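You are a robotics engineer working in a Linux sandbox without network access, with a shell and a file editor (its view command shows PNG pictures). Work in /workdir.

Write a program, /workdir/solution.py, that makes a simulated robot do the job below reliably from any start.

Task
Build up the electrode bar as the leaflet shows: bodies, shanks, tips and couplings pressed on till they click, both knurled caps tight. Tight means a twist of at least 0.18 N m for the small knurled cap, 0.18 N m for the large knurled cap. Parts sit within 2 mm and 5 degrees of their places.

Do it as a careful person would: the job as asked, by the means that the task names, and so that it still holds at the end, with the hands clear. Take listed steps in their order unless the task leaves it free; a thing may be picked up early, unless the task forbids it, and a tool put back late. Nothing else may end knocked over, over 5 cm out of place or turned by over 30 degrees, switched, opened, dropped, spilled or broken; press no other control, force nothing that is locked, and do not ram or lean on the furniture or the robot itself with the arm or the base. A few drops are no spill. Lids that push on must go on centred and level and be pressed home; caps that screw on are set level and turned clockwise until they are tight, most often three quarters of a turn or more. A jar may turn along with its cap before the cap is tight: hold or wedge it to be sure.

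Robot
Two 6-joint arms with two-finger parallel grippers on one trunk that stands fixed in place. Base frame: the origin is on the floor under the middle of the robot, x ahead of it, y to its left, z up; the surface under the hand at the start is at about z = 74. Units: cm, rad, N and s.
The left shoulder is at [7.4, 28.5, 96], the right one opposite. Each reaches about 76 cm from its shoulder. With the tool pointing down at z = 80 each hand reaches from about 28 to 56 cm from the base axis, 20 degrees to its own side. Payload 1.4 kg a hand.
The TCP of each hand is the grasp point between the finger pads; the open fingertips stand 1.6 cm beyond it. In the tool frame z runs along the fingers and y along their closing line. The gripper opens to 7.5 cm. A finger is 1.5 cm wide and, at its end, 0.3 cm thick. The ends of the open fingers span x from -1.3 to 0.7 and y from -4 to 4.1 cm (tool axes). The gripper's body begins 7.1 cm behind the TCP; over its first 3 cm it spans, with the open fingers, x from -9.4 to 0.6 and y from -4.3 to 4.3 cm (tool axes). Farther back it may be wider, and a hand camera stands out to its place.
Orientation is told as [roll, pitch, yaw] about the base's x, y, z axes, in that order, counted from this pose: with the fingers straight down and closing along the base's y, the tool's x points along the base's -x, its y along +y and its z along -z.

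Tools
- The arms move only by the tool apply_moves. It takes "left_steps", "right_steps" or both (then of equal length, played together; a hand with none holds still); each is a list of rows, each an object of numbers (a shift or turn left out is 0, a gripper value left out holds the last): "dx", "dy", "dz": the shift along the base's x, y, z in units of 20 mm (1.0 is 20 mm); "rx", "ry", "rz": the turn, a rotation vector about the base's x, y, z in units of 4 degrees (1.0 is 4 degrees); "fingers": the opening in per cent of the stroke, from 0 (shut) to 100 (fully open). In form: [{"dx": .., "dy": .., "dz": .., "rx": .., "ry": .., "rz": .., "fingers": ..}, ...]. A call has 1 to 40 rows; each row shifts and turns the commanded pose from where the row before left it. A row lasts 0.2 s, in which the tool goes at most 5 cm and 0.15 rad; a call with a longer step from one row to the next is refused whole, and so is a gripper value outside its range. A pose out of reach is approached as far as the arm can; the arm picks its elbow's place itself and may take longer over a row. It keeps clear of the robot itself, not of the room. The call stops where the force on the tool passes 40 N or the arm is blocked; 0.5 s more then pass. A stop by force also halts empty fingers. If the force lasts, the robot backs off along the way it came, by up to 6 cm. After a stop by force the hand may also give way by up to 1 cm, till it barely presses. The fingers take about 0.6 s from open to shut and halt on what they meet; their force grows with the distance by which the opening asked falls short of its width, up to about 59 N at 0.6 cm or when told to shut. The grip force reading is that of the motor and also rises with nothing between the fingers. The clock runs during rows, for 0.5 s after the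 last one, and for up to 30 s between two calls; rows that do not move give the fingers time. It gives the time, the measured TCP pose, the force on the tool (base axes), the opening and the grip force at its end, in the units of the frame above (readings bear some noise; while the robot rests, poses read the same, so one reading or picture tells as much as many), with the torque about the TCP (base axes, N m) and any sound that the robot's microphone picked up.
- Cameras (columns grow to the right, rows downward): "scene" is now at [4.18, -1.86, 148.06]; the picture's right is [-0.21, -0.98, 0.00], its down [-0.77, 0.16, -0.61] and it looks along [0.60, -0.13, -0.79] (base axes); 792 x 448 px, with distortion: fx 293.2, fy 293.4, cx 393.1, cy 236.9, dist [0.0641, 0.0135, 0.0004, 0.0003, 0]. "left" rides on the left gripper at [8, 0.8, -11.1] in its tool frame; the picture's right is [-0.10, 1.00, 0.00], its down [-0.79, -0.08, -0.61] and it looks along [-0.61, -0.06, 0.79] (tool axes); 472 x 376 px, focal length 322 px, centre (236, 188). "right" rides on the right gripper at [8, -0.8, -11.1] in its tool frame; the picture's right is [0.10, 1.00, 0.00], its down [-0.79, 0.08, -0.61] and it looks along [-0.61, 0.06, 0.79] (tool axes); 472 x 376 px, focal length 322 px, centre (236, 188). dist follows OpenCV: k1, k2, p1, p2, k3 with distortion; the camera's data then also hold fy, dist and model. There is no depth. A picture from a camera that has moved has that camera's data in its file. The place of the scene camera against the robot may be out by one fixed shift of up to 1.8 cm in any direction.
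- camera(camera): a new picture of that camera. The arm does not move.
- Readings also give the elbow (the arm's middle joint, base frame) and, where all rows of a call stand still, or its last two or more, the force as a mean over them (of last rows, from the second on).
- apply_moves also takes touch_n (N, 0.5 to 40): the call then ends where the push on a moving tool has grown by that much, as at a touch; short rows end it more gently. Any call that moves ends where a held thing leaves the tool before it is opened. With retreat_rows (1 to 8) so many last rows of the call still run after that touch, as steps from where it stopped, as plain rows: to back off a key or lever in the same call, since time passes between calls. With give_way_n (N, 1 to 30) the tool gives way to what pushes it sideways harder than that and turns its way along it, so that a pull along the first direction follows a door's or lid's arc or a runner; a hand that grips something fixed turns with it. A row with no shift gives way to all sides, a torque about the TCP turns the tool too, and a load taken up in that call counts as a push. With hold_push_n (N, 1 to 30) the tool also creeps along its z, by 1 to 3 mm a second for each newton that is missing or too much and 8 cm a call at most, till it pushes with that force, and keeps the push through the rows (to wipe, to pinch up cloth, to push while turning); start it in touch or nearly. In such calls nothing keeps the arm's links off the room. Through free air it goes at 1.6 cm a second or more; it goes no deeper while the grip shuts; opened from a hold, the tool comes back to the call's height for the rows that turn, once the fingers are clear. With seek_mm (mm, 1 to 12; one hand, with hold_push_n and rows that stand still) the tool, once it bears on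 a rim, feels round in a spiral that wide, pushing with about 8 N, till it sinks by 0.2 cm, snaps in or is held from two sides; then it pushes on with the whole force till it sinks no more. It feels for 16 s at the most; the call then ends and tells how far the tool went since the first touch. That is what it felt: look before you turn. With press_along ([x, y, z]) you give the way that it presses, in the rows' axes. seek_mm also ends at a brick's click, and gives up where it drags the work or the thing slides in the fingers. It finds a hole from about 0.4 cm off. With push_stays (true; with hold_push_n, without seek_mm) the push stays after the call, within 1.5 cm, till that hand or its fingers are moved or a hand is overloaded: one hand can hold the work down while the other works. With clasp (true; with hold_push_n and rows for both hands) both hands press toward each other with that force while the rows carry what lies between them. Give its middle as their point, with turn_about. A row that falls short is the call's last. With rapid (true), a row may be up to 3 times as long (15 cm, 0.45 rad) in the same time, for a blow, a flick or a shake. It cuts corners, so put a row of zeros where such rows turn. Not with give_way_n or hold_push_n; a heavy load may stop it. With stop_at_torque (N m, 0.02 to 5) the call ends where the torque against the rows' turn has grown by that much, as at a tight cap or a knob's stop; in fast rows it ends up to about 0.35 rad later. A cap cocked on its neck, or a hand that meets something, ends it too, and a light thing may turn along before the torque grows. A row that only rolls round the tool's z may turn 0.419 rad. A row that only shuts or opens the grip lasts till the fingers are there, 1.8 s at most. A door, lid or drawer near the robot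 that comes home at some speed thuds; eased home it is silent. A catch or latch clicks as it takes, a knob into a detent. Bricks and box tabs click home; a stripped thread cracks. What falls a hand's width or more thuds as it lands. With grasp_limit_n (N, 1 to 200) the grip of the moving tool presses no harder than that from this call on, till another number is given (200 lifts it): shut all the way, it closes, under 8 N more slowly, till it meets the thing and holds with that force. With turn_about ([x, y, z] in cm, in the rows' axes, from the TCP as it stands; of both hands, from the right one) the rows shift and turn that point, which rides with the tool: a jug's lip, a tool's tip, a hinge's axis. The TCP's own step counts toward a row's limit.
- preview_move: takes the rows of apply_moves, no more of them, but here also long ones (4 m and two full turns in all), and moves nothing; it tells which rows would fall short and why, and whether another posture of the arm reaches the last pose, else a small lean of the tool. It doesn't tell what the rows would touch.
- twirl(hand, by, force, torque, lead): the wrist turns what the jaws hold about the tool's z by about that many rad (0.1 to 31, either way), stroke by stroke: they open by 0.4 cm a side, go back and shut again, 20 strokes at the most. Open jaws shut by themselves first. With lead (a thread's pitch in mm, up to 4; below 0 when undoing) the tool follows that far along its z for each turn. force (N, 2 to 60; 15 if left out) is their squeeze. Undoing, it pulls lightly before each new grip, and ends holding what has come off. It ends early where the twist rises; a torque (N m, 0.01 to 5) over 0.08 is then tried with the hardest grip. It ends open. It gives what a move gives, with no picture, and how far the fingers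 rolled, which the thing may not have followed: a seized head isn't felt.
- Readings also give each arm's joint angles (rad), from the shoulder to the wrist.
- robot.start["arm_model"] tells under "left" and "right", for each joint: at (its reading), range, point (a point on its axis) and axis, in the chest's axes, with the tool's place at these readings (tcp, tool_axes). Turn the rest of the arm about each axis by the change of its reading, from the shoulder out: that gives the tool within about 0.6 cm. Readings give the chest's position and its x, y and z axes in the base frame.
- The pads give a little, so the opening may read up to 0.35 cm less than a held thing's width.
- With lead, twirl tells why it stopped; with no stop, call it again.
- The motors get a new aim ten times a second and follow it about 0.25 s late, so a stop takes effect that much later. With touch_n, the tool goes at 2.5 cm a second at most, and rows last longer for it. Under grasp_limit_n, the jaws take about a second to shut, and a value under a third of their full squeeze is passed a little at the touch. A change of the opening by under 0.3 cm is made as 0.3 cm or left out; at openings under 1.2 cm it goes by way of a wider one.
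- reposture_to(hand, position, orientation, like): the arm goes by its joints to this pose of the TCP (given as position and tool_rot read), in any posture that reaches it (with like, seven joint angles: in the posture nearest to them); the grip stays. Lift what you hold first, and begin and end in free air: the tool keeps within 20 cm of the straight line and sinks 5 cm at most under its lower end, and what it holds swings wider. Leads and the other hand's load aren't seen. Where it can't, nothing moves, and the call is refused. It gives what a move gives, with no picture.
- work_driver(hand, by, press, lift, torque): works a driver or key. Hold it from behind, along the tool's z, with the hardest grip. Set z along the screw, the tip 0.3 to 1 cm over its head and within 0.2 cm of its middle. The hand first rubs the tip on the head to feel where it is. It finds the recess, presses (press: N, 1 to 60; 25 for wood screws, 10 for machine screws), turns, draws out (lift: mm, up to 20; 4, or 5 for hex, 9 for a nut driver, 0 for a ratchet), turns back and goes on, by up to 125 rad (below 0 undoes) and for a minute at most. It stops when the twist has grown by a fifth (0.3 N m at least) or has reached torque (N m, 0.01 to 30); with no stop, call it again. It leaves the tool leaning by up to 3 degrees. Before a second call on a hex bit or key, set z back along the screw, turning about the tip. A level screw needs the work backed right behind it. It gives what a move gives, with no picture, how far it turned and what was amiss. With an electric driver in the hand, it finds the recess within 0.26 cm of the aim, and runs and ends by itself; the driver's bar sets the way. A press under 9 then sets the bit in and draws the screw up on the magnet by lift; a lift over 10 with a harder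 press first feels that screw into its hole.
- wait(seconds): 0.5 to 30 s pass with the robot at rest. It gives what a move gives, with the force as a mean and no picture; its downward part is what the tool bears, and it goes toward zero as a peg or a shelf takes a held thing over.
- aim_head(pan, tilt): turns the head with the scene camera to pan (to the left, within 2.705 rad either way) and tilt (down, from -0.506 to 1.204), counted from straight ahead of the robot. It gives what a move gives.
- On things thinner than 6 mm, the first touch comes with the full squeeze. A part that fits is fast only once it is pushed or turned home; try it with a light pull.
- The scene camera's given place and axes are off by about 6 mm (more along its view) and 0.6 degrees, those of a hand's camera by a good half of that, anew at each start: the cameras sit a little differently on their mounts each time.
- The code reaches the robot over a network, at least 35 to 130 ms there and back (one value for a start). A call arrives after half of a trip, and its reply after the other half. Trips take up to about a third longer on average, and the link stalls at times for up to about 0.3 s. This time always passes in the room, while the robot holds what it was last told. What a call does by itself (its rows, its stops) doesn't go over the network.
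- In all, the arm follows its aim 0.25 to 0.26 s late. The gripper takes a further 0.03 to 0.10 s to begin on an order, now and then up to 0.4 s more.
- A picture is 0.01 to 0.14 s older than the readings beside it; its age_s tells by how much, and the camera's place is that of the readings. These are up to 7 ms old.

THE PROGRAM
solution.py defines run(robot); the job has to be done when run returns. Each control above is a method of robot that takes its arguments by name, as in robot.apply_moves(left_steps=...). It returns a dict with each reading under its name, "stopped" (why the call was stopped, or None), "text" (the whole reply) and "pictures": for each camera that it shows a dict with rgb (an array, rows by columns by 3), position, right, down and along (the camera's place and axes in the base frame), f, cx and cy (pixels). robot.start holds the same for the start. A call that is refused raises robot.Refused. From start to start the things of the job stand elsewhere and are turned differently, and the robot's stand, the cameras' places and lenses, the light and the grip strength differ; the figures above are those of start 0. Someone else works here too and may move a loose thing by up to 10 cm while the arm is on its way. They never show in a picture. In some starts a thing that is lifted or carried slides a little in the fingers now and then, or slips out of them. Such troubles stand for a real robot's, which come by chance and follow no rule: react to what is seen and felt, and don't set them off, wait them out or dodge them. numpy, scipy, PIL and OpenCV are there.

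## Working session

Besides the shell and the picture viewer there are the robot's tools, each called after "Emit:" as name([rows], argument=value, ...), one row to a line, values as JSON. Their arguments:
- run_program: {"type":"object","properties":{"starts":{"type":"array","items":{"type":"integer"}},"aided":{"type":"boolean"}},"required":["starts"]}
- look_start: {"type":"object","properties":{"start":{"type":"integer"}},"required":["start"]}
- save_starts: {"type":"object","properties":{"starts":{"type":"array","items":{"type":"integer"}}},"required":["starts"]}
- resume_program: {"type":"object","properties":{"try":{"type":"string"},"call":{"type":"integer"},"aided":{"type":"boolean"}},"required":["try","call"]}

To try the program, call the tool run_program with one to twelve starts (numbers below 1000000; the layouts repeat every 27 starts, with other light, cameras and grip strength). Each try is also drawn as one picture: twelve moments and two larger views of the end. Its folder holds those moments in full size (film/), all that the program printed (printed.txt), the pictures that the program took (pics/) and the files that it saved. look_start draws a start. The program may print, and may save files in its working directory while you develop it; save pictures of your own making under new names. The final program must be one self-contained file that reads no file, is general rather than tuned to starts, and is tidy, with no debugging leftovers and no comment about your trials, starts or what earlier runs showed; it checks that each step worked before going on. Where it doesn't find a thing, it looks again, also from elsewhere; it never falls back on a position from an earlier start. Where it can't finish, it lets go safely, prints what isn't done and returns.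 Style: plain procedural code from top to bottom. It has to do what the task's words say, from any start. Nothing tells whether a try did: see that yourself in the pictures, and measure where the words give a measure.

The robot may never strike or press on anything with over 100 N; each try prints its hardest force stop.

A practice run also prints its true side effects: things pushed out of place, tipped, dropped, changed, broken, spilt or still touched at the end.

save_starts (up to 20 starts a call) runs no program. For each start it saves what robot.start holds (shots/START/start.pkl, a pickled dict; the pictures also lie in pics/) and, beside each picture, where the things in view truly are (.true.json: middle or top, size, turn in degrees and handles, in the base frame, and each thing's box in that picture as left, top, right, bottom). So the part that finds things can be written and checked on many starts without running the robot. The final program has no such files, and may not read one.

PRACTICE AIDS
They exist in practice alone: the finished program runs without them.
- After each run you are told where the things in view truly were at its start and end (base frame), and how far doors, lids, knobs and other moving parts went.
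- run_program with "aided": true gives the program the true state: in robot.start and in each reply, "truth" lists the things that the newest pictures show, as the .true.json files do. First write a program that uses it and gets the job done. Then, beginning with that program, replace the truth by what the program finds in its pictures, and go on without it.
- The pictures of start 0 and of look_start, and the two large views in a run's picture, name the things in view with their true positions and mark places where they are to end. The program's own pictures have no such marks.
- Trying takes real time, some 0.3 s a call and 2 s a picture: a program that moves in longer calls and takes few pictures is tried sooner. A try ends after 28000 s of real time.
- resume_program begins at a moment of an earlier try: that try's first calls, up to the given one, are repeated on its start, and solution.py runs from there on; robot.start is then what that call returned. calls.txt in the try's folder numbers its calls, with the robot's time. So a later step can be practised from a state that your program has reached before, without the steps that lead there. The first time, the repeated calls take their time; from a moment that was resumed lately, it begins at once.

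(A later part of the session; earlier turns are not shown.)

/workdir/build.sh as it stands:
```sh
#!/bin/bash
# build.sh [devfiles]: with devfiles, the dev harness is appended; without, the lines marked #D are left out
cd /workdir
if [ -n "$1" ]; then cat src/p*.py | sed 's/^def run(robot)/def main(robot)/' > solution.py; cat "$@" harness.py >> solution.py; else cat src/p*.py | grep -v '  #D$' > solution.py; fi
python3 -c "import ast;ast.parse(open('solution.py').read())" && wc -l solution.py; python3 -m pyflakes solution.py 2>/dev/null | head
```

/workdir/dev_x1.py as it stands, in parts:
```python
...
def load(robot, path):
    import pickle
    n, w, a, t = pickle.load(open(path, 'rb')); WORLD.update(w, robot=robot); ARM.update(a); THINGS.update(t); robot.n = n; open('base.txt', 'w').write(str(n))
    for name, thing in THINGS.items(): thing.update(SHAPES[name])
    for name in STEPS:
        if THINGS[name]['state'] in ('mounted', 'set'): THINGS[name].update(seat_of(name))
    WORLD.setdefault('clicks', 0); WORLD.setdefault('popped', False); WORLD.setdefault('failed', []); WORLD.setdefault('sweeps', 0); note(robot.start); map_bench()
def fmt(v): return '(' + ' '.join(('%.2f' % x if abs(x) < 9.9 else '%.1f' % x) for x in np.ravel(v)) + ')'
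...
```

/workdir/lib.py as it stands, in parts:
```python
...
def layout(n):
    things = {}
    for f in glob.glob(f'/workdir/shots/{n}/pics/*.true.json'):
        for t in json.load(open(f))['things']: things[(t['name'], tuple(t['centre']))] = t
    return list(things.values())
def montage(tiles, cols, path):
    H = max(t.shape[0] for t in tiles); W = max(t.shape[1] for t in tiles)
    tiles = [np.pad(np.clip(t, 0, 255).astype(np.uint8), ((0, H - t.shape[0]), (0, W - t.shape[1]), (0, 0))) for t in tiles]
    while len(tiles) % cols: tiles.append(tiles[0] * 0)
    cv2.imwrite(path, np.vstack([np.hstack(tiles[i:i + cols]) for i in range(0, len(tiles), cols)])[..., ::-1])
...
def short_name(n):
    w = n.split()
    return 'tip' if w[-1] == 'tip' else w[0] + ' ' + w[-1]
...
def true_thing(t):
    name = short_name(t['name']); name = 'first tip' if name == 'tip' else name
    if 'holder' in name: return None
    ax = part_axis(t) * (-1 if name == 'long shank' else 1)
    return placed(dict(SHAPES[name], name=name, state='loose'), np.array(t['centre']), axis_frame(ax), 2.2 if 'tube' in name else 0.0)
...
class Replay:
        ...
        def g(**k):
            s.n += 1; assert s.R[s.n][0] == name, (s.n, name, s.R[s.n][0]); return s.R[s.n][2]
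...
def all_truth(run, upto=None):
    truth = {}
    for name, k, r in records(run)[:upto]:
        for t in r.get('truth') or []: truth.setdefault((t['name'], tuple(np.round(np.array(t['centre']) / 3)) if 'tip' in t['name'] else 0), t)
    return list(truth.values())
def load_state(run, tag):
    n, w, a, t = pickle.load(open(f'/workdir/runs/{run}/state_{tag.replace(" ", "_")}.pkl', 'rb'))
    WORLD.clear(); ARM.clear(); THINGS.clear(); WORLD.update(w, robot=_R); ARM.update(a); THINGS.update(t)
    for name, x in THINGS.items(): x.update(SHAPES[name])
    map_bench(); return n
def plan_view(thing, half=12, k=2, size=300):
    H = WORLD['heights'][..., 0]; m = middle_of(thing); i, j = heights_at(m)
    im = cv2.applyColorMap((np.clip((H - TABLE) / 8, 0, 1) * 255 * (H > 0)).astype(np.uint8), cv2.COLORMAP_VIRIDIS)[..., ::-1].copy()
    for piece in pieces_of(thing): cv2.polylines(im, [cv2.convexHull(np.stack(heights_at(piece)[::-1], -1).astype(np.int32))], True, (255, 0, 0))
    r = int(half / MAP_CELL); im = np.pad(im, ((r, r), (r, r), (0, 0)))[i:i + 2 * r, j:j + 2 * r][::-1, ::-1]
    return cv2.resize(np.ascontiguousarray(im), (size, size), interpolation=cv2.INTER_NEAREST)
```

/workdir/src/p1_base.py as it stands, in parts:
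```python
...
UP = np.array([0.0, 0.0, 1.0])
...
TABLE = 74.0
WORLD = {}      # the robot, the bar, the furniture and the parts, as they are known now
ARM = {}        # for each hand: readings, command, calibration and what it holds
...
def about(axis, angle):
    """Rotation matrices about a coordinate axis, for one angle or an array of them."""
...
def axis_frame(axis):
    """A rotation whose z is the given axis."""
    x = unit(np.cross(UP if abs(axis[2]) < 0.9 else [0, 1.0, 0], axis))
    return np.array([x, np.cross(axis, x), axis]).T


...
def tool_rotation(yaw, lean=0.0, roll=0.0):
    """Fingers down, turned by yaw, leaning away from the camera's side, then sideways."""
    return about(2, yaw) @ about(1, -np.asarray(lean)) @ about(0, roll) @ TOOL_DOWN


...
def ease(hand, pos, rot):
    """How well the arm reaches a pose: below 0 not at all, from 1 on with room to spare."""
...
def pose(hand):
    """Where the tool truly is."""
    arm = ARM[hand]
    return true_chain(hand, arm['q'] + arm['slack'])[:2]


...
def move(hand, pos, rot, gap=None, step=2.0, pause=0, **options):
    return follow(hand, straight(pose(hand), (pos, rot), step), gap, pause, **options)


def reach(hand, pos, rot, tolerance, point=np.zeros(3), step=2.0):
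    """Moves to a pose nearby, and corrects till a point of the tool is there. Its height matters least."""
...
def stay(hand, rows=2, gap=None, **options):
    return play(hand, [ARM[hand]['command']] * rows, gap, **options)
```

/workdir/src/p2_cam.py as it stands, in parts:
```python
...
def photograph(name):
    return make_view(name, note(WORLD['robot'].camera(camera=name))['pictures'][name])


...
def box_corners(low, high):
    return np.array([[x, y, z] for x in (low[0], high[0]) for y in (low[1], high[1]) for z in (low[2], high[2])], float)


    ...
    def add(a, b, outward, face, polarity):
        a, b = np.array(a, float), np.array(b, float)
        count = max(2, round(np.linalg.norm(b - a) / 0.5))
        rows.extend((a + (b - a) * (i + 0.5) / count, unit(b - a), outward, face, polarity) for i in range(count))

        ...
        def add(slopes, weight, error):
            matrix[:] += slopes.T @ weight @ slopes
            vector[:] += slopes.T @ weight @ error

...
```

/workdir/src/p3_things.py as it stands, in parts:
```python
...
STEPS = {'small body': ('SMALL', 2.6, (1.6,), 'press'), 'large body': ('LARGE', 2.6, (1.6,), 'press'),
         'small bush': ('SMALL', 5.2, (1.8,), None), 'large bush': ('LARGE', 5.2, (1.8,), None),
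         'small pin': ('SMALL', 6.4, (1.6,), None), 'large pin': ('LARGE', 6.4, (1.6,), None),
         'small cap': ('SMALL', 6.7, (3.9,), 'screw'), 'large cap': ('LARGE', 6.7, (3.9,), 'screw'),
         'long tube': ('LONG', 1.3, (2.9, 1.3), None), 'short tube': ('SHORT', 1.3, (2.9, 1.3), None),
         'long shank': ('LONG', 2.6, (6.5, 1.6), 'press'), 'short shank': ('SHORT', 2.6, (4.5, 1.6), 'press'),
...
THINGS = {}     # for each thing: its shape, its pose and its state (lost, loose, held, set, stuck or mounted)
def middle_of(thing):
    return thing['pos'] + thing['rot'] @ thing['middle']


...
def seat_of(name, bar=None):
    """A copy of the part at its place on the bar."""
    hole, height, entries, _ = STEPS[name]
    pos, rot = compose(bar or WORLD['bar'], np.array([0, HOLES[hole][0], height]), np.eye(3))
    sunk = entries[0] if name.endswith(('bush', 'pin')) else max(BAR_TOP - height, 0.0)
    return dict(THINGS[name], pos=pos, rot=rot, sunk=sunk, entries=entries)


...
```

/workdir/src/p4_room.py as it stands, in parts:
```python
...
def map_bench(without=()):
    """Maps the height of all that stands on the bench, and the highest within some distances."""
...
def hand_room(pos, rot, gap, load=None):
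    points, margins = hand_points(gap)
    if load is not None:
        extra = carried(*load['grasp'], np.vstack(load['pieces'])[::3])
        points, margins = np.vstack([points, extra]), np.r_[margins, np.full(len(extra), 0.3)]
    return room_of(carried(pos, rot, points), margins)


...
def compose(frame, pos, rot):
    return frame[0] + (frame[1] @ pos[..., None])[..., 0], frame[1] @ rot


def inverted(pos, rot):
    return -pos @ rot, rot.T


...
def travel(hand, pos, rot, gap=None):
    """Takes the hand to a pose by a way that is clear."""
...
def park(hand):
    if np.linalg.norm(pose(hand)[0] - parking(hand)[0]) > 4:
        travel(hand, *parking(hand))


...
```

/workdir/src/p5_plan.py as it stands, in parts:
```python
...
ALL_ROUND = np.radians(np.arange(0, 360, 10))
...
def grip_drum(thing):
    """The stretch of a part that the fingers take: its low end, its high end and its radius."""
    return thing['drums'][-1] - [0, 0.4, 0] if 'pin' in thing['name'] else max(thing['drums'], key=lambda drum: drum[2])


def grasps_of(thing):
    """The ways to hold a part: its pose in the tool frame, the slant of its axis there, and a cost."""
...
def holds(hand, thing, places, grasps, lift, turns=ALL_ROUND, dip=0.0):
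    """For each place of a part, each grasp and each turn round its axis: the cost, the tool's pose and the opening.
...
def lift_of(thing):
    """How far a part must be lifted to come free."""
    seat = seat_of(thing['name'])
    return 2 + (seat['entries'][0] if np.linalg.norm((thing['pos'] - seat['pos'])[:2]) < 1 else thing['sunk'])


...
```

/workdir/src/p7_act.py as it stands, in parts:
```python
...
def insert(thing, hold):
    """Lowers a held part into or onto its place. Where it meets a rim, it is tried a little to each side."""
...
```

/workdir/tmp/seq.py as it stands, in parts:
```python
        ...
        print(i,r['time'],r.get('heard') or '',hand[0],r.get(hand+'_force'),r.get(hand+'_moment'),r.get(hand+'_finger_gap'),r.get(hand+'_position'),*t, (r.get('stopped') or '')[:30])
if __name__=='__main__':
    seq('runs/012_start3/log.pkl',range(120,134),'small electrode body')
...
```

```bash
cd /workdir && cat dev_x1.py harness.py; cat tmp/bench3.py; cat lib.py
```

```text
def save(tag):
    import pickle
    pickle.dump((WORLD['robot'].n, {k: v for k, v in WORLD.items() if k not in ('robot', 'heights')}, ARM, THINGS), open(f"state_{tag.replace(' ', '_')}.pkl", 'wb')); open('saved.txt', 'a').write(f"{tag} {WORLD['robot'].n}\n")
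def load(robot, path):
    import pickle
    n, w, a, t = pickle.load(open(path, 'rb')); WORLD.update(w, robot=robot); ARM.update(a); THINGS.update(t); robot.n = n; open('base.txt', 'w').write(str(n))
    for name, thing in THINGS.items(): thing.update(SHAPES[name])
    for name in STEPS:
        if THINGS[name]['state'] in ('mounted', 'set'): THINGS[name].update(seat_of(name))
    WORLD.setdefault('clicks', 0); WORLD.setdefault('popped', False); WORLD.setdefault('failed', []); WORLD.setdefault('sweeps', 0); note(robot.start); map_bench()
def fmt(v): return '(' + ' '.join(('%.2f' % x if abs(x) < 9.9 else '%.1f' % x) for x in np.ravel(v)) + ')'
def show(hand, tag, target=None):
    p, r = pose(hand); a = ARM[hand]
    print(f"  #{WORLD['robot'].n}", tag, fmt(p) if target is None else 'err ' + fmt(p - target[0]) + ' %.1fdeg' % np.degrees(np.linalg.norm(turn_vector(r @ target[1].T))), 'gap', a['gap'])
def true_of(name):
    w = name.split()
    return [t for t in WORLD['robot'].truth or [] if t['name'].split()[-1] == w[-1] and (w[-1] == 'tip' or t['name'].split()[0] == w[0])]
def off_truth(thing):
    c = true_of(thing['name']); m = middle_of(thing)
    if not c: return ''
    u = min(c, key=lambda u: np.linalg.norm(u['centre'] - m))
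    return 'T[%s t%.0f/%d]' % (' '.join('%.2f' % x for x in m - u['centre']), np.degrees(angle_between(thing['rot'][:, 2], UP)), u['tilt'])
def snap(view, thing, half=4.0, size=240):
    import os
    os.makedirs('snap', exist_ok=True)
    m = middle_of(thing); c = project(view, m); r = max(half, .7 * thing['extent']) * view['f'] / np.linalg.norm(m - view['pos']); k = size / (2 * r)
    M = np.array([[-k, 0, size / 2 + k * c[0]], [0, -k, size / 2 + k * c[1]]])
    im = cv2.warpAffine(np.clip(view['image'], 0, 255).astype(np.uint8), M, (size, size), flags=cv2.INTER_CUBIC)
    for p in outline(view, thing)[1]: cv2.circle(im, tuple(int(round(x)) for x in M @ np.r_[p, 1]), 0, (255, 0, 255), 1)
    cv2.imwrite('snap/%04d.png' % WORLD['robot'].n, im[..., ::-1])
    import pickle
    pickle.dump(({k: v for k, v in view.items() if k not in ('image', 'colours')}, {k: v for k, v in WORLD.items() if k not in ('robot', 'heights')}, ARM, THINGS, thing, WORLD['robot'].truth), open('snap/%04d.pkl' % WORLD['robot'].n, 'wb'))
    return '#%d' % WORLD['robot'].n
def described(leg):
    def d(h): return '%s s%.0f l%.1f c%.1f yaw%.0f' % (h['hand'][0], np.degrees(h['grasp']['slant']), h['grasp']['level'], h['cost'], np.degrees(np.arctan2(-h['tool'][1][1, 0], -h['tool'][1][0, 0])))
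    return '%.1f %s -> %s %s' % (leg['cost'], d(leg['pick']), d(leg['drop']), '' if leg['place'] is None else fmt(middle_of(leg['place'])))
def report():
    for h, a in ARM.items(): print(h, len(a['sightings']), fmt(np.degrees(a['offset'])), fmt(a['shift']), fmt(a['mount'][0]))
    print('bar', fmt(WORLD['bar'][0]), fmt(np.degrees(turn_vector(WORLD['bar'][1]))), 'lost', lost_things())
def x_do(names):
    for name in names:
        print('==', name, 't', WORLD['robot'].t)
        mount(THINGS[name])
        save(name)
def force_command(hand, q, F, point, M=np.zeros(3)):
    pos, rot, points, axes = true_chain(hand, q)
    tau = np.cross(axes, point - points) @ np.asarray(F, float) / 100 + axes @ M
    return forward(hand, q + tau / JOINT_STIFFNESS)
def load_at(robot, run, n):
    import pickle
    view, w, a, t, thing, truth = pickle.load(open(f'/workdir/runs/{run}/snap/{n:04d}.pkl', 'rb'))
    WORLD.update(w, robot=robot); ARM.update(a); THINGS.update(t); robot.n = n; open('base.txt', 'w').write(str(n))
    for name, x in THINGS.items(): x.update(SHAPES[name])
    WORLD.setdefault('failed', []); WORLD.setdefault('sweeps', 0)
    note(robot.start); map_bench()
def final():
    if 'bar' not in WORLD: return
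    view = photograph('scene'); save('end')
    print('== end t', WORLD['robot'].t, 'clicks', WORLD['clicks'])
    for name in STEPS: print('  end', name, off_truth(seat_of(name)))


def run(robot):
    import sys, pickle, time, traceback
    np.set_printoptions(precision=2, suppress=True, linewidth=200)
    real = sys.stdout; sys.stdout = open('out.txt', 'w', buffering=1); t0 = time.time()
    f = open('log.pkl', 'wb'); pickle.dump(('start', {}, robot.start), f)
    class Proxy:
        Refused = robot.Refused; start = robot.start; n = 0; truth = robot.start.get('truth'); t = 0
        def __getattr__(s, name):
            def g(**k):
                r = getattr(robot, name)(**k); s.n += 1
                pickle.dump((name, k, r), f); f.flush()
                if r.get('truth'): s.truth = r['truth']
                s.t = r.get('time', s.t)
                ex = [l for l in r['text'].split('\n') if not l.startswith(('time', 'left_', 'right_', 'chest', 'head', 'left joints', 'right joints', 'taken', 'stops so far'))]
                if ex: print(f'   !! #{s.n} t={s.t}', name, {a: b for a, b in k.items() if 'steps' not in a}, ex)
                return r
            return g
    try:
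        main(Proxy())
    except Exception:
        print(traceback.format_exc()); print('CRASH', file=real)
    print('real', round(time.time() - t0), 'cpu', round(time.process_time())); sys.stdout = real
import sys; sys.path.insert(0,'/workdir')
from lib import *
import time
def S(tb,G): return sorted({int(round(np.degrees(g['slant']))) for g,c in zip(G,tb['cost'][0].min(1)) if np.isfinite(c)})
for run in sys.argv[1:]:
    load_state(run,'survey'); WORLD['failed']=[]; out=[]
    truth=all_truth(run,60+20)
    for n in STEPS:
        t=THINGS[n]; t.setdefault('upset',False)
        c=[u for u in truth if short_name(u['name'])==short_name(n)]
        ok=t['state']!='lost' and c and min(np.linalg.norm(middle_of(t)-u['centre']) for u in c)<2
        if not ok and c and 'tip' not in n: t.update(true_thing(c[0]),name=n)
    for n in STEPS:
        t=THINGS[n]
        if t['state']!='lost':
            leg=plan(t,seat_of(n),None)
            if leg['cost']>9: out.append(f"{n} {fmt(middle_of(t))} {described(leg) if np.isfinite(leg['cost']) else 'INF'}")
        t.update(seat_of(n),state='mounted')
        if STEPS[n][3]=='press' and pressing_hold(t)['cost']>8: out.append(f"{n} press {pressing_hold(t)['cost']:.1f}")
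        if STEPS[n][3]=='screw' and turning_hold(t)[0]['cost']>6: out.append(f"{n} turn {turning_hold(t)[0]['cost']:.1f}")
    print(run,'bar',fmt(WORLD['bar'][0][:2])); [print('    ',o) for o in out]
# offline helpers: load the sources and replay logs
import glob, pickle, json, os, sys
import numpy as np, cv2
np.set_printoptions(precision=2, suppress=True, linewidth=200)
for _f in sorted(glob.glob('/workdir/src/p*.py')):
    exec(compile(open(_f).read(), _f, 'exec'))
def records(run):
    out = []
    with open(f'/workdir/runs/{run}/log.pkl', 'rb') as f:
        while True:
            try: out.append(pickle.load(f))
            except EOFError: return out
def reset(start):
    ARM.clear(); WORLD.clear(); WORLD['clicks'] = 0; WORLD['popped'] = False
    for hand in SIDE:
        ARM[hand] = dict(offset=np.zeros(6), shift=np.zeros(3), slack=np.zeros(6), mount=nominal_mount(hand), sightings=[], calibrated=False, held=None)
    note(start)
    for hand in SIDE: ARM[hand]['command'] = ARM[hand]['read']
def layout(n):
    things = {}
    for f in glob.glob(f'/workdir/shots/{n}/pics/*.true.json'):
        for t in json.load(open(f))['things']: things[(t['name'], tuple(t['centre']))] = t
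    return list(things.values())
def montage(tiles, cols, path):
    H = max(t.shape[0] for t in tiles); W = max(t.shape[1] for t in tiles)
    tiles = [np.pad(np.clip(t, 0, 255).astype(np.uint8), ((0, H - t.shape[0]), (0, W - t.shape[1]), (0, 0))) for t in tiles]
    while len(tiles) % cols: tiles.append(tiles[0] * 0)
    cv2.imwrite(path, np.vstack([np.hstack(tiles[i:i + cols]) for i in range(0, len(tiles), cols)])[..., ::-1])
def replay_survey(run, hands=('right', 'left')):
    R = records(run); reset(R[0][2]); views = []
    for hand in SIDE: fit_mount(hand, [make_view(hand, R[0][2]['pictures'][hand])])
    for i, (name, k, r) in enumerate(R[1:], 1):
        note(r)
        if name != 'camera': continue
        v = make_view(k['camera'], r['pictures'][k['camera']]); v['n'] = i; v['raw'] = r['pictures'][k['camera']]['rgb']; views.append(v)
        if v['name'] == 'scene': find_bar(v); continue
        if v['name'] not in hands: continue
        own = [u for u in views if u['name'] == v['name']]
        if len(own) <= 4:
            sight_bar(v, arm_mask(v, 6)); calibrate()
            if len(own) == 4: fit_mount(v['name'], own); ARM[v['name']]['calibrated'] = True; calibrate()
    for v in views: place_view(v)
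    return views
def part_axis(t):
    a, b = np.radians(t['yaw']), np.radians(t['tilt'])
    return np.array([-np.cos(a) * np.sin(b), -np.sin(a) * np.sin(b), np.cos(b)])
def fresh_things():
    THINGS.clear()
    for name, shape in SHAPES.items(): THINGS[name] = dict(shape, name=name, state='lost', pos=np.zeros(3), rot=np.eye(3), sunk=0.0)
def short_name(n):
    w = n.split()
    return 'tip' if w[-1] == 'tip' else w[0] + ' ' + w[-1]
def drawn(view, things=None, k=1):
    im = cv2.resize(np.clip(view.get('raw', view['image']), 0, 255).astype(np.uint8), None, fx=k, fy=k, interpolation=cv2.INTER_CUBIC)
    for t in things if things is not None else THINGS.values():
        if t['state'] == 'lost' or not in_picture(view, middle_of(t), 5): continue
        px = (outline(view, t)[1] + .5) * k - .5
        for p in px: cv2.circle(im, (int(round(p[0])), int(round(p[1]))), 0, (255, 0, 255), 1)
    return im if view['name'] == 'scene' else np.ascontiguousarray(im[::-1, ::-1])
def compare(truth):
    for t in THINGS.values():
        c = [u for u in truth if short_name(u['name']) == short_name(t['name'])]
        if t['state'] == 'lost': print(f"{t['name']:14s} LOST", [u['centre'] for u in c]); continue
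        m = middle_of(t); u = min(c, key=lambda u: np.linalg.norm(u['centre'] - m)) if c else None
        print(f"{t['name']:14s} {m} fit {t['fit']:.2f} seen {t['seen']:.2f} axis {t['rot'][:,2]}", '' if u is None else f"err {m - u['centre']} dir {t['rot'][:,2] @ part_axis(u):.2f}")
def replay006(n, skip=1):
    L = pickle.load(open(f'/workdir/runs/006_start{n}/log.pkl', 'rb')); S = pickle.load(open(f'/workdir/shots/{n}/start.pkl', 'rb'))
    reset(S); views = []
    WORLD['bar'] = (np.array([46.8, -12, 74.]), about(2, -0.03))
    for d in L:
        note(d['r'])
        v = make_view(d['cam'], d['pic']); v['raw'] = d['pic']['rgb']; views.append(v)
    views = [v for v in views if v['name'] != 'scene']
    for h in SIDE: fit_mount(h, [v for v in views if v['name'] == h][::3])
    for v in views[::skip]:
        place_view(v); c = sight_bar(v, arm_mask(v, 6)); v['cam'] = c; calibrate()
        if len(ARM[v['name']]['sightings']) >= 4: ARM[v['name']]['calibrated'] = True
    for v in views: place_view(v)
    return views
def true_thing(t):
    name = short_name(t['name']); name = 'first tip' if name == 'tip' else name
    if 'holder' in name: return None
    ax = part_axis(t) * (-1 if name == 'long shank' else 1)
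    return placed(dict(SHAPES[name], name=name, state='loose'), np.array(t['centre']), axis_frame(ax), 2.2 if 'tube' in name else 0.0)
def closeup(view, thing, half=4.0, size=200, ev=False):
    m = middle_of(thing); c = project(view, m); r = half * view['f'] / np.linalg.norm(m - view['pos']); k = size / (2 * r)
    M = np.array([[-k, 0, size / 2 + k * c[0]], [0, -k, size / 2 + k * c[1]]])
    src = np.clip(view.get('raw', view['image']), 0, 255).astype(np.uint8) if not ev else np.dstack([(127 + 127 * weighed(view, thing)).astype(np.uint8)] * 3)
    im = cv2.warpAffine(src, M, (size, size), flags=cv2.INTER_CUBIC)
    for p in outline(view, thing)[1]: cv2.circle(im, tuple(int(round(x)) for x in M @ np.r_[p, 1]), 0, (255, 0, 255), 1)
    cv2.putText(im, '%s %.2f' % (thing['name'], thing.get('fit', 0)), (2, 10), 0, .4, (255, 255, 0), 1)
    return im
exec(open('/workdir/dev_x1.py').read())
class _R: truth = None; n = 0; t = 0
def load_snap(run, n):
    view, w, a, t, thing, truth = pickle.load(open(f'/workdir/runs/{run}/snap/{n:04d}.pkl', 'rb'))
    WORLD.clear(); ARM.clear(); THINGS.clear(); WORLD.update(w, robot=_R); ARM.update(a); THINGS.update(t); _R.truth = truth; _R.n = n
    for name, x in THINGS.items(): x.update(SHAPES[name])
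    thing.update(SHAPES[thing['name']])
    R = _cache.setdefault(run, None) or records(run); _cache[run] = R
    base = int(open(f'/workdir/runs/{run}/base.txt').read()) if os.path.exists(f'/workdir/runs/{run}/base.txt') else 0
    i = n - base
    while R[i][0] != 'camera': i -= 1
    view['raw'] = R[i][2]['pictures'][view['name']]['rgb']; view['image'] = cv2.GaussianBlur(view['raw'].astype(np.float32), (0, 0), 0.6)
    return view, thing
_cache = {}
def with_bar(view, camera, k=2, things=()):
    im = cv2.resize(view['raw'], None, fx=k, fy=k, interpolation=cv2.INTER_CUBIC)
    for p in (project(camera, BAR_EDGES[0]) + .5) * k - .5: cv2.circle(im, (int(round(p[0])), int(round(p[1]))), 1, (0, 255, 255), -1)
    for t in things:
        for p in (outline(view, t)[1] + .5) * k - .5: cv2.circle(im, (int(round(p[0])), int(round(p[1]))), 0, (255, 0, 255), 1)
    return np.ascontiguousarray(im[::-1, ::-1])
def survey_views(run):
    R = records(run)
    n, w, a, t = pickle.load(open(f'/workdir/runs/{run}/state_survey.pkl', 'rb'))
    reset(R[0][2]); WORLD.update(w, robot=_R); THINGS.clear(); THINGS.update(t); WORLD['clicks'] = 0
    for h in a: ARM[h].update({k: a[h][k] for k in ('offset', 'shift', 'mount')})
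    for name, x in THINGS.items(): x.update(SHAPES[name]); x.setdefault('upset', False)
    views = []
    for i, (name, k, r) in enumerate(R[1:n + 1], 1):
        note(r)
        if name != 'camera' or k['camera'] == 'scene': continue
        v = make_view(k['camera'], r['pictures'][k['camera']]); v['raw'] = r['pictures'][k['camera']]['rgb']; v['n'] = i; views.append(v)
    truth = {}
    for name, k, r in R[:n + 1]:
        for t in r.get('truth') or []: truth[(t['name'], tuple(np.round(np.array(t['centre']) / 2)))] = t
    return views, list(truth.values())
class Replay:
    """feeds recorded replies back"""
    def __init__(s, run): s.R = records(run); s.start = s.R[0][2]; s.n = 0; s.truth = None; s.t = 0
    def __getattr__(s, name):
        def g(**k):
            s.n += 1; assert s.R[s.n][0] == name, (s.n, name, s.R[s.n][0]); return s.R[s.n][2]
        return g
def all_truth(run, upto=None):
    truth = {}
    for name, k, r in records(run)[:upto]:
        for t in r.get('truth') or []: truth.setdefault((t['name'], tuple(np.round(np.array(t['centre']) / 3)) if 'tip' in t['name'] else 0), t)
    return list(truth.values())
def load_state(run, tag):
    n, w, a, t = pickle.load(open(f'/workdir/runs/{run}/state_{tag.replace(" ", "_")}.pkl', 'rb'))
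    WORLD.clear(); ARM.clear(); THINGS.clear(); WORLD.update(w, robot=_R); ARM.update(a); THINGS.update(t)
    for name, x in THINGS.items(): x.update(SHAPES[name])
    map_bench(); return n
def plan_view(thing, half=12, k=2, size=300):
    H = WORLD['heights'][..., 0]; m = middle_of(thing); i, j = heights_at(m)
    im = cv2.applyColorMap((np.clip((H - TABLE) / 8, 0, 1) * 255 * (H > 0)).astype(np.uint8), cv2.COLORMAP_VIRIDIS)[..., ::-1].copy()
    for piece in pieces_of(thing): cv2.polylines(im, [cv2.convexHull(np.stack(heights_at(piece)[::-1], -1).astype(np.int32))], True, (255, 0, 0))
    r = int(half / MAP_CELL); im = np.pad(im, ((r, r), (r, r), (0, 0)))[i:i + 2 * r, j:j + 2 * r][::-1, ::-1]
    return cv2.resize(np.ascontiguousarray(im), (size, size), interpolation=cv2.INTER_NEAREST)
```

```bash
cd /workdir && cat > tmp/why.py <<'EOF'
import sys; sys.path.insert(0,'/workdir')
from lib import *
def prep(run):
    load_state(run,'survey'); WORLD['failed']=[]
    truth=all_truth(run,80)
    for n in STEPS:
        t=THINGS[n]; t.setdefault('upset',False)
        c=[u for u in truth if short_name(u['name'])==short_name(n)]
        ok=t['state']!='lost' and c and min(np.linalg.norm(middle_of(t)-u['centre']) for u in c)<2
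        if not ok and c and 'tip' not in n: t.update(true_thing(c[0]),name=n)
def why(t):
    map_bench([t['name']]); G=grasps_of(t); out=[]
    for hand in ARM:
        frames = axis_frame(t['rot'][:, 2])[None,None,None] @ about(2, ALL_ROUND)
        shift, spin = (np.array(column)[:, None] for column in zip(*(inverted(*g['pose']) for g in G)))
        pos, rot = compose((t['pos'][None,None,None], frames), shift, spin)
        pos=pos.reshape(-1,3); rot=rot.reshape(-1,3,3)
        ok=(rot[:,2,2]<-0.3)&(np.abs(rot[:,2,1])<0.6); pos,rot=pos[ok],rot[ok]
        usual=(rot[:,2,2]<-0.5)&(np.abs(rot[:,2,1])<0.4)
        e=ease(hand,pos,rot); e2=ease(hand,pos+lift_of(t)*UP,rot)
        gap=max(2*grip_drum(t)[2]+0.7,1.3)
        th,be=hand_room(pos,rot,gap)
        r=(e>0)&(e2>-.1)
        f=lambda m,v: '%.2f'%v[m].max() if m.any() else '-'
        out.append(f"{hand[0]}: ease {f(usual,e)} reach n={(usual&r).sum()} bench {f(usual&r,be)} things|bench {f(usual&r&(be>0),th)} | ease|room {f(usual&(be>0)&(th>0),e)} wide {f((be>0)&(th>0),e)}")
    return out
if __name__=='__main__':
  tiles=[]
  for run in sys.argv[1:]:
    prep(run)
    for n in STEPS:
        t=THINGS[n]
        if t['state']!='lost':
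            map_bench([n]); G=grasps_of(t)
            c=min(holds(h,t,[(t['pos'],t['rot'])],G,lift_of(t))['cost'].min() for h in ARM)
            if c>6:
                print(run,n,fmt(middle_of(t)),'axis',fmt(t['rot'][:,2]),'%.1f'%c,'bar',fmt(WORLD['bar'][0][:2])); [print('     ',o) for o in why(t)]
                im=plan_view(t,14,size=240); cv2.putText(im,run[4:]+' '+n,(2,10),0,.4,(255,255,0),1); tiles.append(im)
        t.update(seat_of(n),state='mounted')
  montage(tiles,6,'/workdir/tmp/why.png')
EOF
time python3 tmp/why.py 028_start0 025_start1 028_start2 025_start3 028_start4 025_start5 028_start6 028_start7 027_start8 027_start9 027_start10 028_start11 028_start12 028_start14
```

```text
028_start0 small body (48.9 -31.7 75.3) axis (0.97 -0.25 0.00) inf bar (48.0 -10.9)
      l: ease -0.76 reach n=0 bench - things|bench - | ease|room - wide -
      r: ease 2.56 reach n=225 bench 0.83 things|bench -0.10 | ease|room - wide -
028_start0 long shank (52.4 -0.14 75.8) axis (-0.34 -0.94 0.00) inf bar (48.0 -10.9)
      l: ease 2.07 reach n=203 bench 1.12 things|bench -0.12 | ease|room -0.76 wide -0.76
      r: ease 2.76 reach n=237 bench 1.37 things|bench -0.40 | ease|room -0.76 wide -0.76
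028_start0 red coupling (57.6 -17.2 75.0) axis (1.00 -0.04 -0.00) inf bar (48.0 -10.9)
      l: ease -0.76 reach n=0 bench - things|bench - | ease|room -0.76 wide -0.76
      r: ease 2.76 reach n=150 bench 0.55 things|bench -0.60 | ease|room -0.37 wide -0.37
028_start2 long shank (56.8 -3.92 74.8) axis (0.87 0.49 -0.01) inf bar (48.2 -11.0)
      l: ease 1.62 reach n=110 bench 0.16 things|bench -0.70 | ease|room -0.75 wide -0.75
      r: ease 2.29 reach n=127 bench 0.41 things|bench -0.70 | ease|room -0.75 wide -0.75
028_start2 red coupling (50.7 7.05 75.0) axis (-1.00 0.01 -0.00) inf bar (48.2 -11.0)
      l: ease 2.76 reach n=289 bench 0.54 things|bench -0.13 | ease|room - wide -
      r: ease 2.76 reach n=191 bench 0.54 things|bench -0.26 | ease|room - wide -
025_start5 long shank (61.0 4.74 75.1) axis (-0.97 0.24 0.00) inf bar (48.1 9.03)
      l: ease 2.76 reach n=188 bench 0.63 things|bench -0.70 | ease|room -0.74 wide -0.74
      r: ease 1.64 reach n=48 bench 0.39 things|bench -0.70 | ease|room -0.76 wide -0.76
025_start5 blue coupling (55.5 9.06 75.0) axis (0.96 0.27 0.00) inf bar (48.1 9.03)
      l: ease 2.72 reach n=143 bench 0.55 things|bench -0.02 | ease|room -0.74 wide -0.74
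      r: ease 1.17 reach n=31 bench 0.54 things|bench -0.70 | ease|room -0.76 wide -0.76
028_start6 red coupling (56.9 -6.54 75.0) axis (0.71 0.71 -0.00) inf bar (48.1 -11.1)
      l: ease -0.13 reach n=0 bench - things|bench - | ease|room -0.75 wide -0.75
      r: ease 2.64 reach n=129 bench 0.52 things|bench -0.70 | ease|room -0.75 wide -0.75
028_start7 large pin (64.9 7.57 76.1) axis (-0.00 -0.00 1.00) inf bar (53.1 4.16)
      l: ease 1.96 reach n=240 bench 2.99 things|bench -0.06 | ease|room -0.73 wide -0.73
      r: ease 0.97 reach n=80 bench 1.90 things|bench -0.70 | ease|room -0.75 wide -0.75
028_start7 short shank (74.6 36.1 75.1) axis (-0.03 -1.00 -0.00) inf bar (53.1 4.16)
      l: ease -0.73 reach n=0 bench - things|bench - | ease|room -0.73 wide -0.73
      r: ease -0.75 reach n=0 bench - things|bench - | ease|room -0.75 wide -0.75
027_start8 first tip (74.7 24.4 75.1) axis (-0.00 0.00 1.00) inf bar (53.1 -5.97)
      l: ease 0.92 reach n=98 bench 0.14 things|bench -0.70 | ease|room -0.76 wide -0.76
      r: ease -0.76 reach n=0 bench - things|bench - | ease|room -0.76 wide -0.76
027_start8 red coupling (65.6 -8.56 75.0) axis (0.65 0.76 0.00) inf bar (53.1 -5.97)
      l: ease -0.76 reach n=0 bench - things|bench - | ease|room -0.76 wide -0.76
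      r: ease 1.56 reach n=40 bench 0.52 things|bench -0.70 | ease|room -0.76 wide -0.76
027_start9 large bush (75.8 -18.5 75.4) axis (-0.00 -0.00 1.00) inf bar (52.9 4.16)
      l: ease -0.76 reach n=0 bench - things|bench - | ease|room -0.76 wide -0.76
      r: ease 0.78 reach n=75 bench -0.77 things|bench - | ease|room -0.77 wide -0.77
027_start9 short shank (67.8 2.04 75.1) axis (-0.30 0.95 -0.00) inf bar (52.9 4.16)
      l: ease 0.51 reach n=4 bench -2.30 things|bench - | ease|room -0.14 wide -0.14
      r: ease -0.77 reach n=0 bench - things|bench - | ease|room -0.77 wide -0.77
027_start9 red coupling (61.8 7.08 75.0) axis (0.23 -0.97 0.01) inf bar (52.9 4.16)
      l: ease 1.57 reach n=45 bench 0.32 things|bench -0.40 | ease|room -0.76 wide -0.76
      r: ease -0.77 reach n=0 bench - things|bench - | ease|room -0.77 wide -0.77
027_start10 red coupling (62.0 7.54 75.0) axis (-0.20 -0.98 0.00) inf bar (48.1 -0.95)
      l: ease 1.01 reach n=86 bench 0.09 things|bench 1.30 | ease|room 1.00 wide 1.00
      r: ease 1.32 reach n=36 bench 0.09 things|bench 1.30 | ease|room 0.93 wide 0.93
028_start14 large body (65.2 -12.7 75.7) axis (0.94 0.35 0.00) inf bar (53.1 -11.1)
      l: ease -0.75 reach n=0 bench - things|bench - | ease|room -0.75 wide -0.75
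      r: ease 1.18 reach n=75 bench 1.22 things|bench -0.56 | ease|room -0.76 wide -0.76
028_start14 red coupling (61.5 5.08 75.0) axis (-0.46 -0.89 -0.00) inf bar (53.1 -11.1)
      l: ease 0.76 reach n=83 bench 0.10 things|bench 1.22 | ease|room 0.59 wide 0.59
      r: ease 1.82 reach n=70 bench 0.53 things|bench -0.70 | ease|room -0.76 wide -0.76
real	0m34.929s
user	0m33.432s
sys	0m1.571s
```

View /workdir/tmp/why.png

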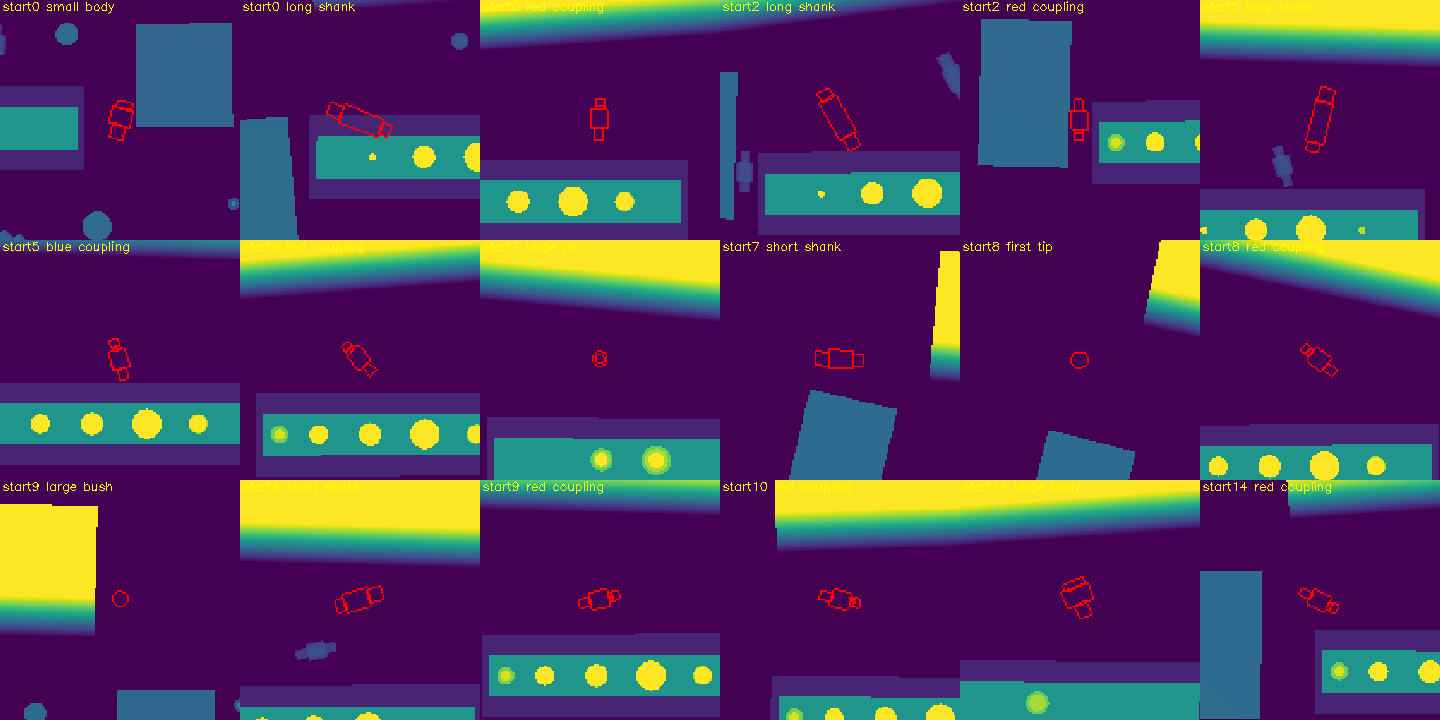

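```bash
cd /workdir && cat > tmp/far.py <<'EOF'
import sys; sys.path.insert(0,'/workdir')
from lib import *
for n in range(20):
    L=layout(n); out=[]
    seen=set()
    for t in L:
        c=np.array(t['centre']); d=np.hypot(c[0]-6,abs(c[1])-30)
        if t['name'] in seen and 'tip' not in t['name']: continue
        seen.add(t['name'])
        if d>63 and 'size' in t and max(t['size'])<9: out.append(f"{short_name(t['name'])} ({c[0]:.0f},{c[1]:.0f}) d{d:.1f} t{t.get('tilt')}")
    print(n,len(seen),out)
EOF
python3 tmp/far.py; cat runs/028_start7/saved.txt; cat dev_m.py; python3 - <<'EOF'
import sys; sys.path.insert(0,'/workdir')
from lib import *
load_state('028_start7','survey')
for t in THINGS.values(): print(t['name'],fmt(middle_of(t)))
EOF
```

```text
0 15 []
1 15 ['tip (70,11) d66.6 t0']
2 15 []
3 15 []
4 15 ['small pin (70,-23) d63.9 t0']
5 15 []
6 15 []
7 15 ['short shank (74,36) d68.5 t90']
8 15 ['tip (75,24) d69.1 t0', 'red coupling (66,-9) d63.2 t90']
9 15 ['large bush (76,-19) d70.4 t0', 'short shank (68,2) d67.9 t90']
10 15 []
11 15 []
12 15 []
13 15 []
14 15 []
15 16 ['large pin (67,-5) d66.0 t0', 'large cap (70,-28) d64.1 t0']
16 15 ['blue coupling (66,4) d65.9 t90']
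17 15 []
18 15 []
19 15 []
survey 77
small body set 135
small body 148
large body set 200
large body 218
small bush set 243
small bush 244
large bush set 486
large bush 487
small pin set 514
small pin 518
end 524
def main(robot):
    wake(robot); survey(); report(); save('survey')
    for name in STEPS:
        t = THINGS[name]
        if t['state'] == 'lost': continue
        print('==', name, 't', robot.t, fmt(middle_of(t)), '%.2f' % t['fit'])
        examine(t)
        if 'coupling' in name:
            views = []
            for d in (19, 15, 15):
                points = np.vstack(pieces_of(t))[::7]
                views.append(look(nearer_hand(points[0]), points + 0.3 * UP, d, views)); print('  extra', snap(views[-1], t))
    report(); save('end')
leaflet (77.9 3.73 87.1)
white holder (59.8 -28.2 75.3)
black holder (61.6 36.3 75.4)
small body (53.3 -22.5 75.3)
large body (59.1 6.69 75.7)
small bush (58.2 -17.9 75.4)
large bush (47.0 -26.7 75.4)
small pin (54.0 -30.5 77.0)
large pin (64.9 7.57 76.1)
small cap (39.9 14.6 75.4)
large cap (39.5 1.61 75.4)
long tube (56.4 40.4 78.5)
short tube (62.3 39.1 77.5)
long shank (43.0 41.7 75.1)
short shank (74.6 36.1 75.1)
first tip (37.7 9.51 75.1)
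second tip (47.0 30.8 75.1)
blue coupling (39.4 26.1 75.0)
red coupling (45.9 17.7 75.0)
```

```bash
cd /workdir && cat > dev_m.py <<'EOF'
def main(robot):
    import pickle
    load(robot, '/workdir/runs/028_start7/state_survey.pkl')
    park('left')
    views = []
    for yaw in (0, 1.2):
        travel('right', np.array([36, -10, 88.]), tool_rotation(yaw), 3.0)
        travel('left', np.array([32, 10, 99.]), tool_rotation(-np.pi / 2, 0.7), 7.5)
        stay('left', 2); views.append(photograph('left'))
    pickle.dump((views, ARM), open('views.pkl', 'wb'))
    park('left')
    hand = 'right'
    for lean, spin in ((45, 0), (55, 0), (65, 0), (80, 0), (65, 25), (65, -25), (80, 45), (80, -45)):
        rot = tool_rotation(-0.25, np.radians(lean)) @ about(2, np.radians(spin))
        low = (box_corners((6, -2.8, -14.5), (11, 2.8, -9.5)) @ rot.T)[:, 2].min()
        pos = np.array([56, -44, TABLE - low + 1.0])
        pos[2] = max(pos[2], TABLE + 3)
        print('lean', lean, spin, 'ease', ease(hand, pos, rot))
        travel(hand, pos + 3 * UP, rot, 0.0); reach(hand, pos, rot, 0.2)
        for d in np.arange(0.4, 5.1, 0.4):
            r = move(hand, pos - d * UP, rot, pause=1)
            p, R = pose(hand)
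            up = R[2]
            print('  d %.1f' % d, 'err %.2f' % (p[2] - pos[2] + d), 'F', fmt(ARM[hand]['force']), 'M', fmt(r['right_moment']), 'support', fmt(-up), '%.2f' % (p[2] - TABLE))
            if ARM[hand]['force'][2] > 12 or r['stopped'] or p[2] - pos[2] + d > 0.8: break
        move(hand, pos + 3 * UP, rot)
EOF
./build.sh dev_x1.py dev_m.py
```

```text
2094 solution.py
```

Emit:
resume_program(try="028_start7", call=77, aided=true)

```text
start 7: the program ran to its end; ended at 251 s after 114 calls; force stops 0; side effects: none; picture: runs/029_start7/film.png
truly, at the start (base frame, cm): small insulating bush middle [58.4, -17.8, 75.4], turned 75.0 degrees; small ceramic pin middle [54.3, -30.4, 77.1], turned 95.0 degrees; large insulating bush middle [47.2, -26.6, 75.4], turned 92.0 degrees; large ceramic pin middle [64.8, 7.5, 76.1], turned -39.0 degrees; long copper shank middle [42.9, 41.1, 75.1], turned 103.0 degrees; domed welding tip middle [46.9, 30.4, 75.1], turned 24.0 degrees; short copper shank middle [74.2, 35.9, 75.1], turned -1.0 degrees; domed welding tip middle [37.7, 9.2, 75.1], turned -7.0 degrees; small electrode body middle [53.5, -22.4, 75.3], turned 1.0 degrees; small knurled cap middle [39.8, 14.3, 75.4], turned 36.0 degrees; large electrode body middle [59.0, 6.6, 75.7], turned -77.0 degrees; large knurled cap middle [39.6, 1.4, 75.4], turned -134.0 degrees; blue water coupling middle [39.2, 25.6, 75.0], turned -140.0 degrees; red water coupling middle [45.8, 17.4, 75.0], turned -118.0 degrees; white stem holder middle [60.2, -28.1, 75.3], turned -72.0 degrees; black shank holder middle [61.2, 36.0, 75.4], turned -102.0 degrees
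truly, at the end (base frame, cm): long water tube middle [55.9, 40.0, 78.5], turned -102.0 degrees; short water tube middle [61.8, 38.7, 77.5], turned -102.0 degrees; small insulating bush middle [58.4, -17.8, 75.4], turned 75.0 degrees; small ceramic pin middle [54.3, -30.4, 77.1], turned 95.0 degrees; large insulating bush middle [47.2, -26.6, 75.4], turned 92.0 degrees; large ceramic pin middle [64.8, 7.5, 76.1], turned -39.0 degrees; long copper shank middle [42.9, 41.1, 75.1], turned 103.0 degrees; domed welding tip middle [46.9, 30.4, 75.1], turned 24.0 degrees; short copper shank middle [74.2, 35.9, 75.1], turned -1.0 degrees; domed welding tip middle [37.7, 9.2, 75.1], turned -7.0 degrees; small electrode body middle [53.5, -22.4, 75.3], turned 1.0 degrees; small knurled cap middle [39.8, 14.3, 75.4], turned 36.0 degrees; large electrode body middle [59.0, 6.6, 75.7], turned -77.0 degrees; large knurled cap middle [39.6, 1.4, 75.4], turned -134.0 degrees; blue water coupling middle [39.2, 25.6, 75.0], turned -140.0 degrees; red water coupling middle [45.8, 17.4, 75.0], turned -118.0 degrees
```

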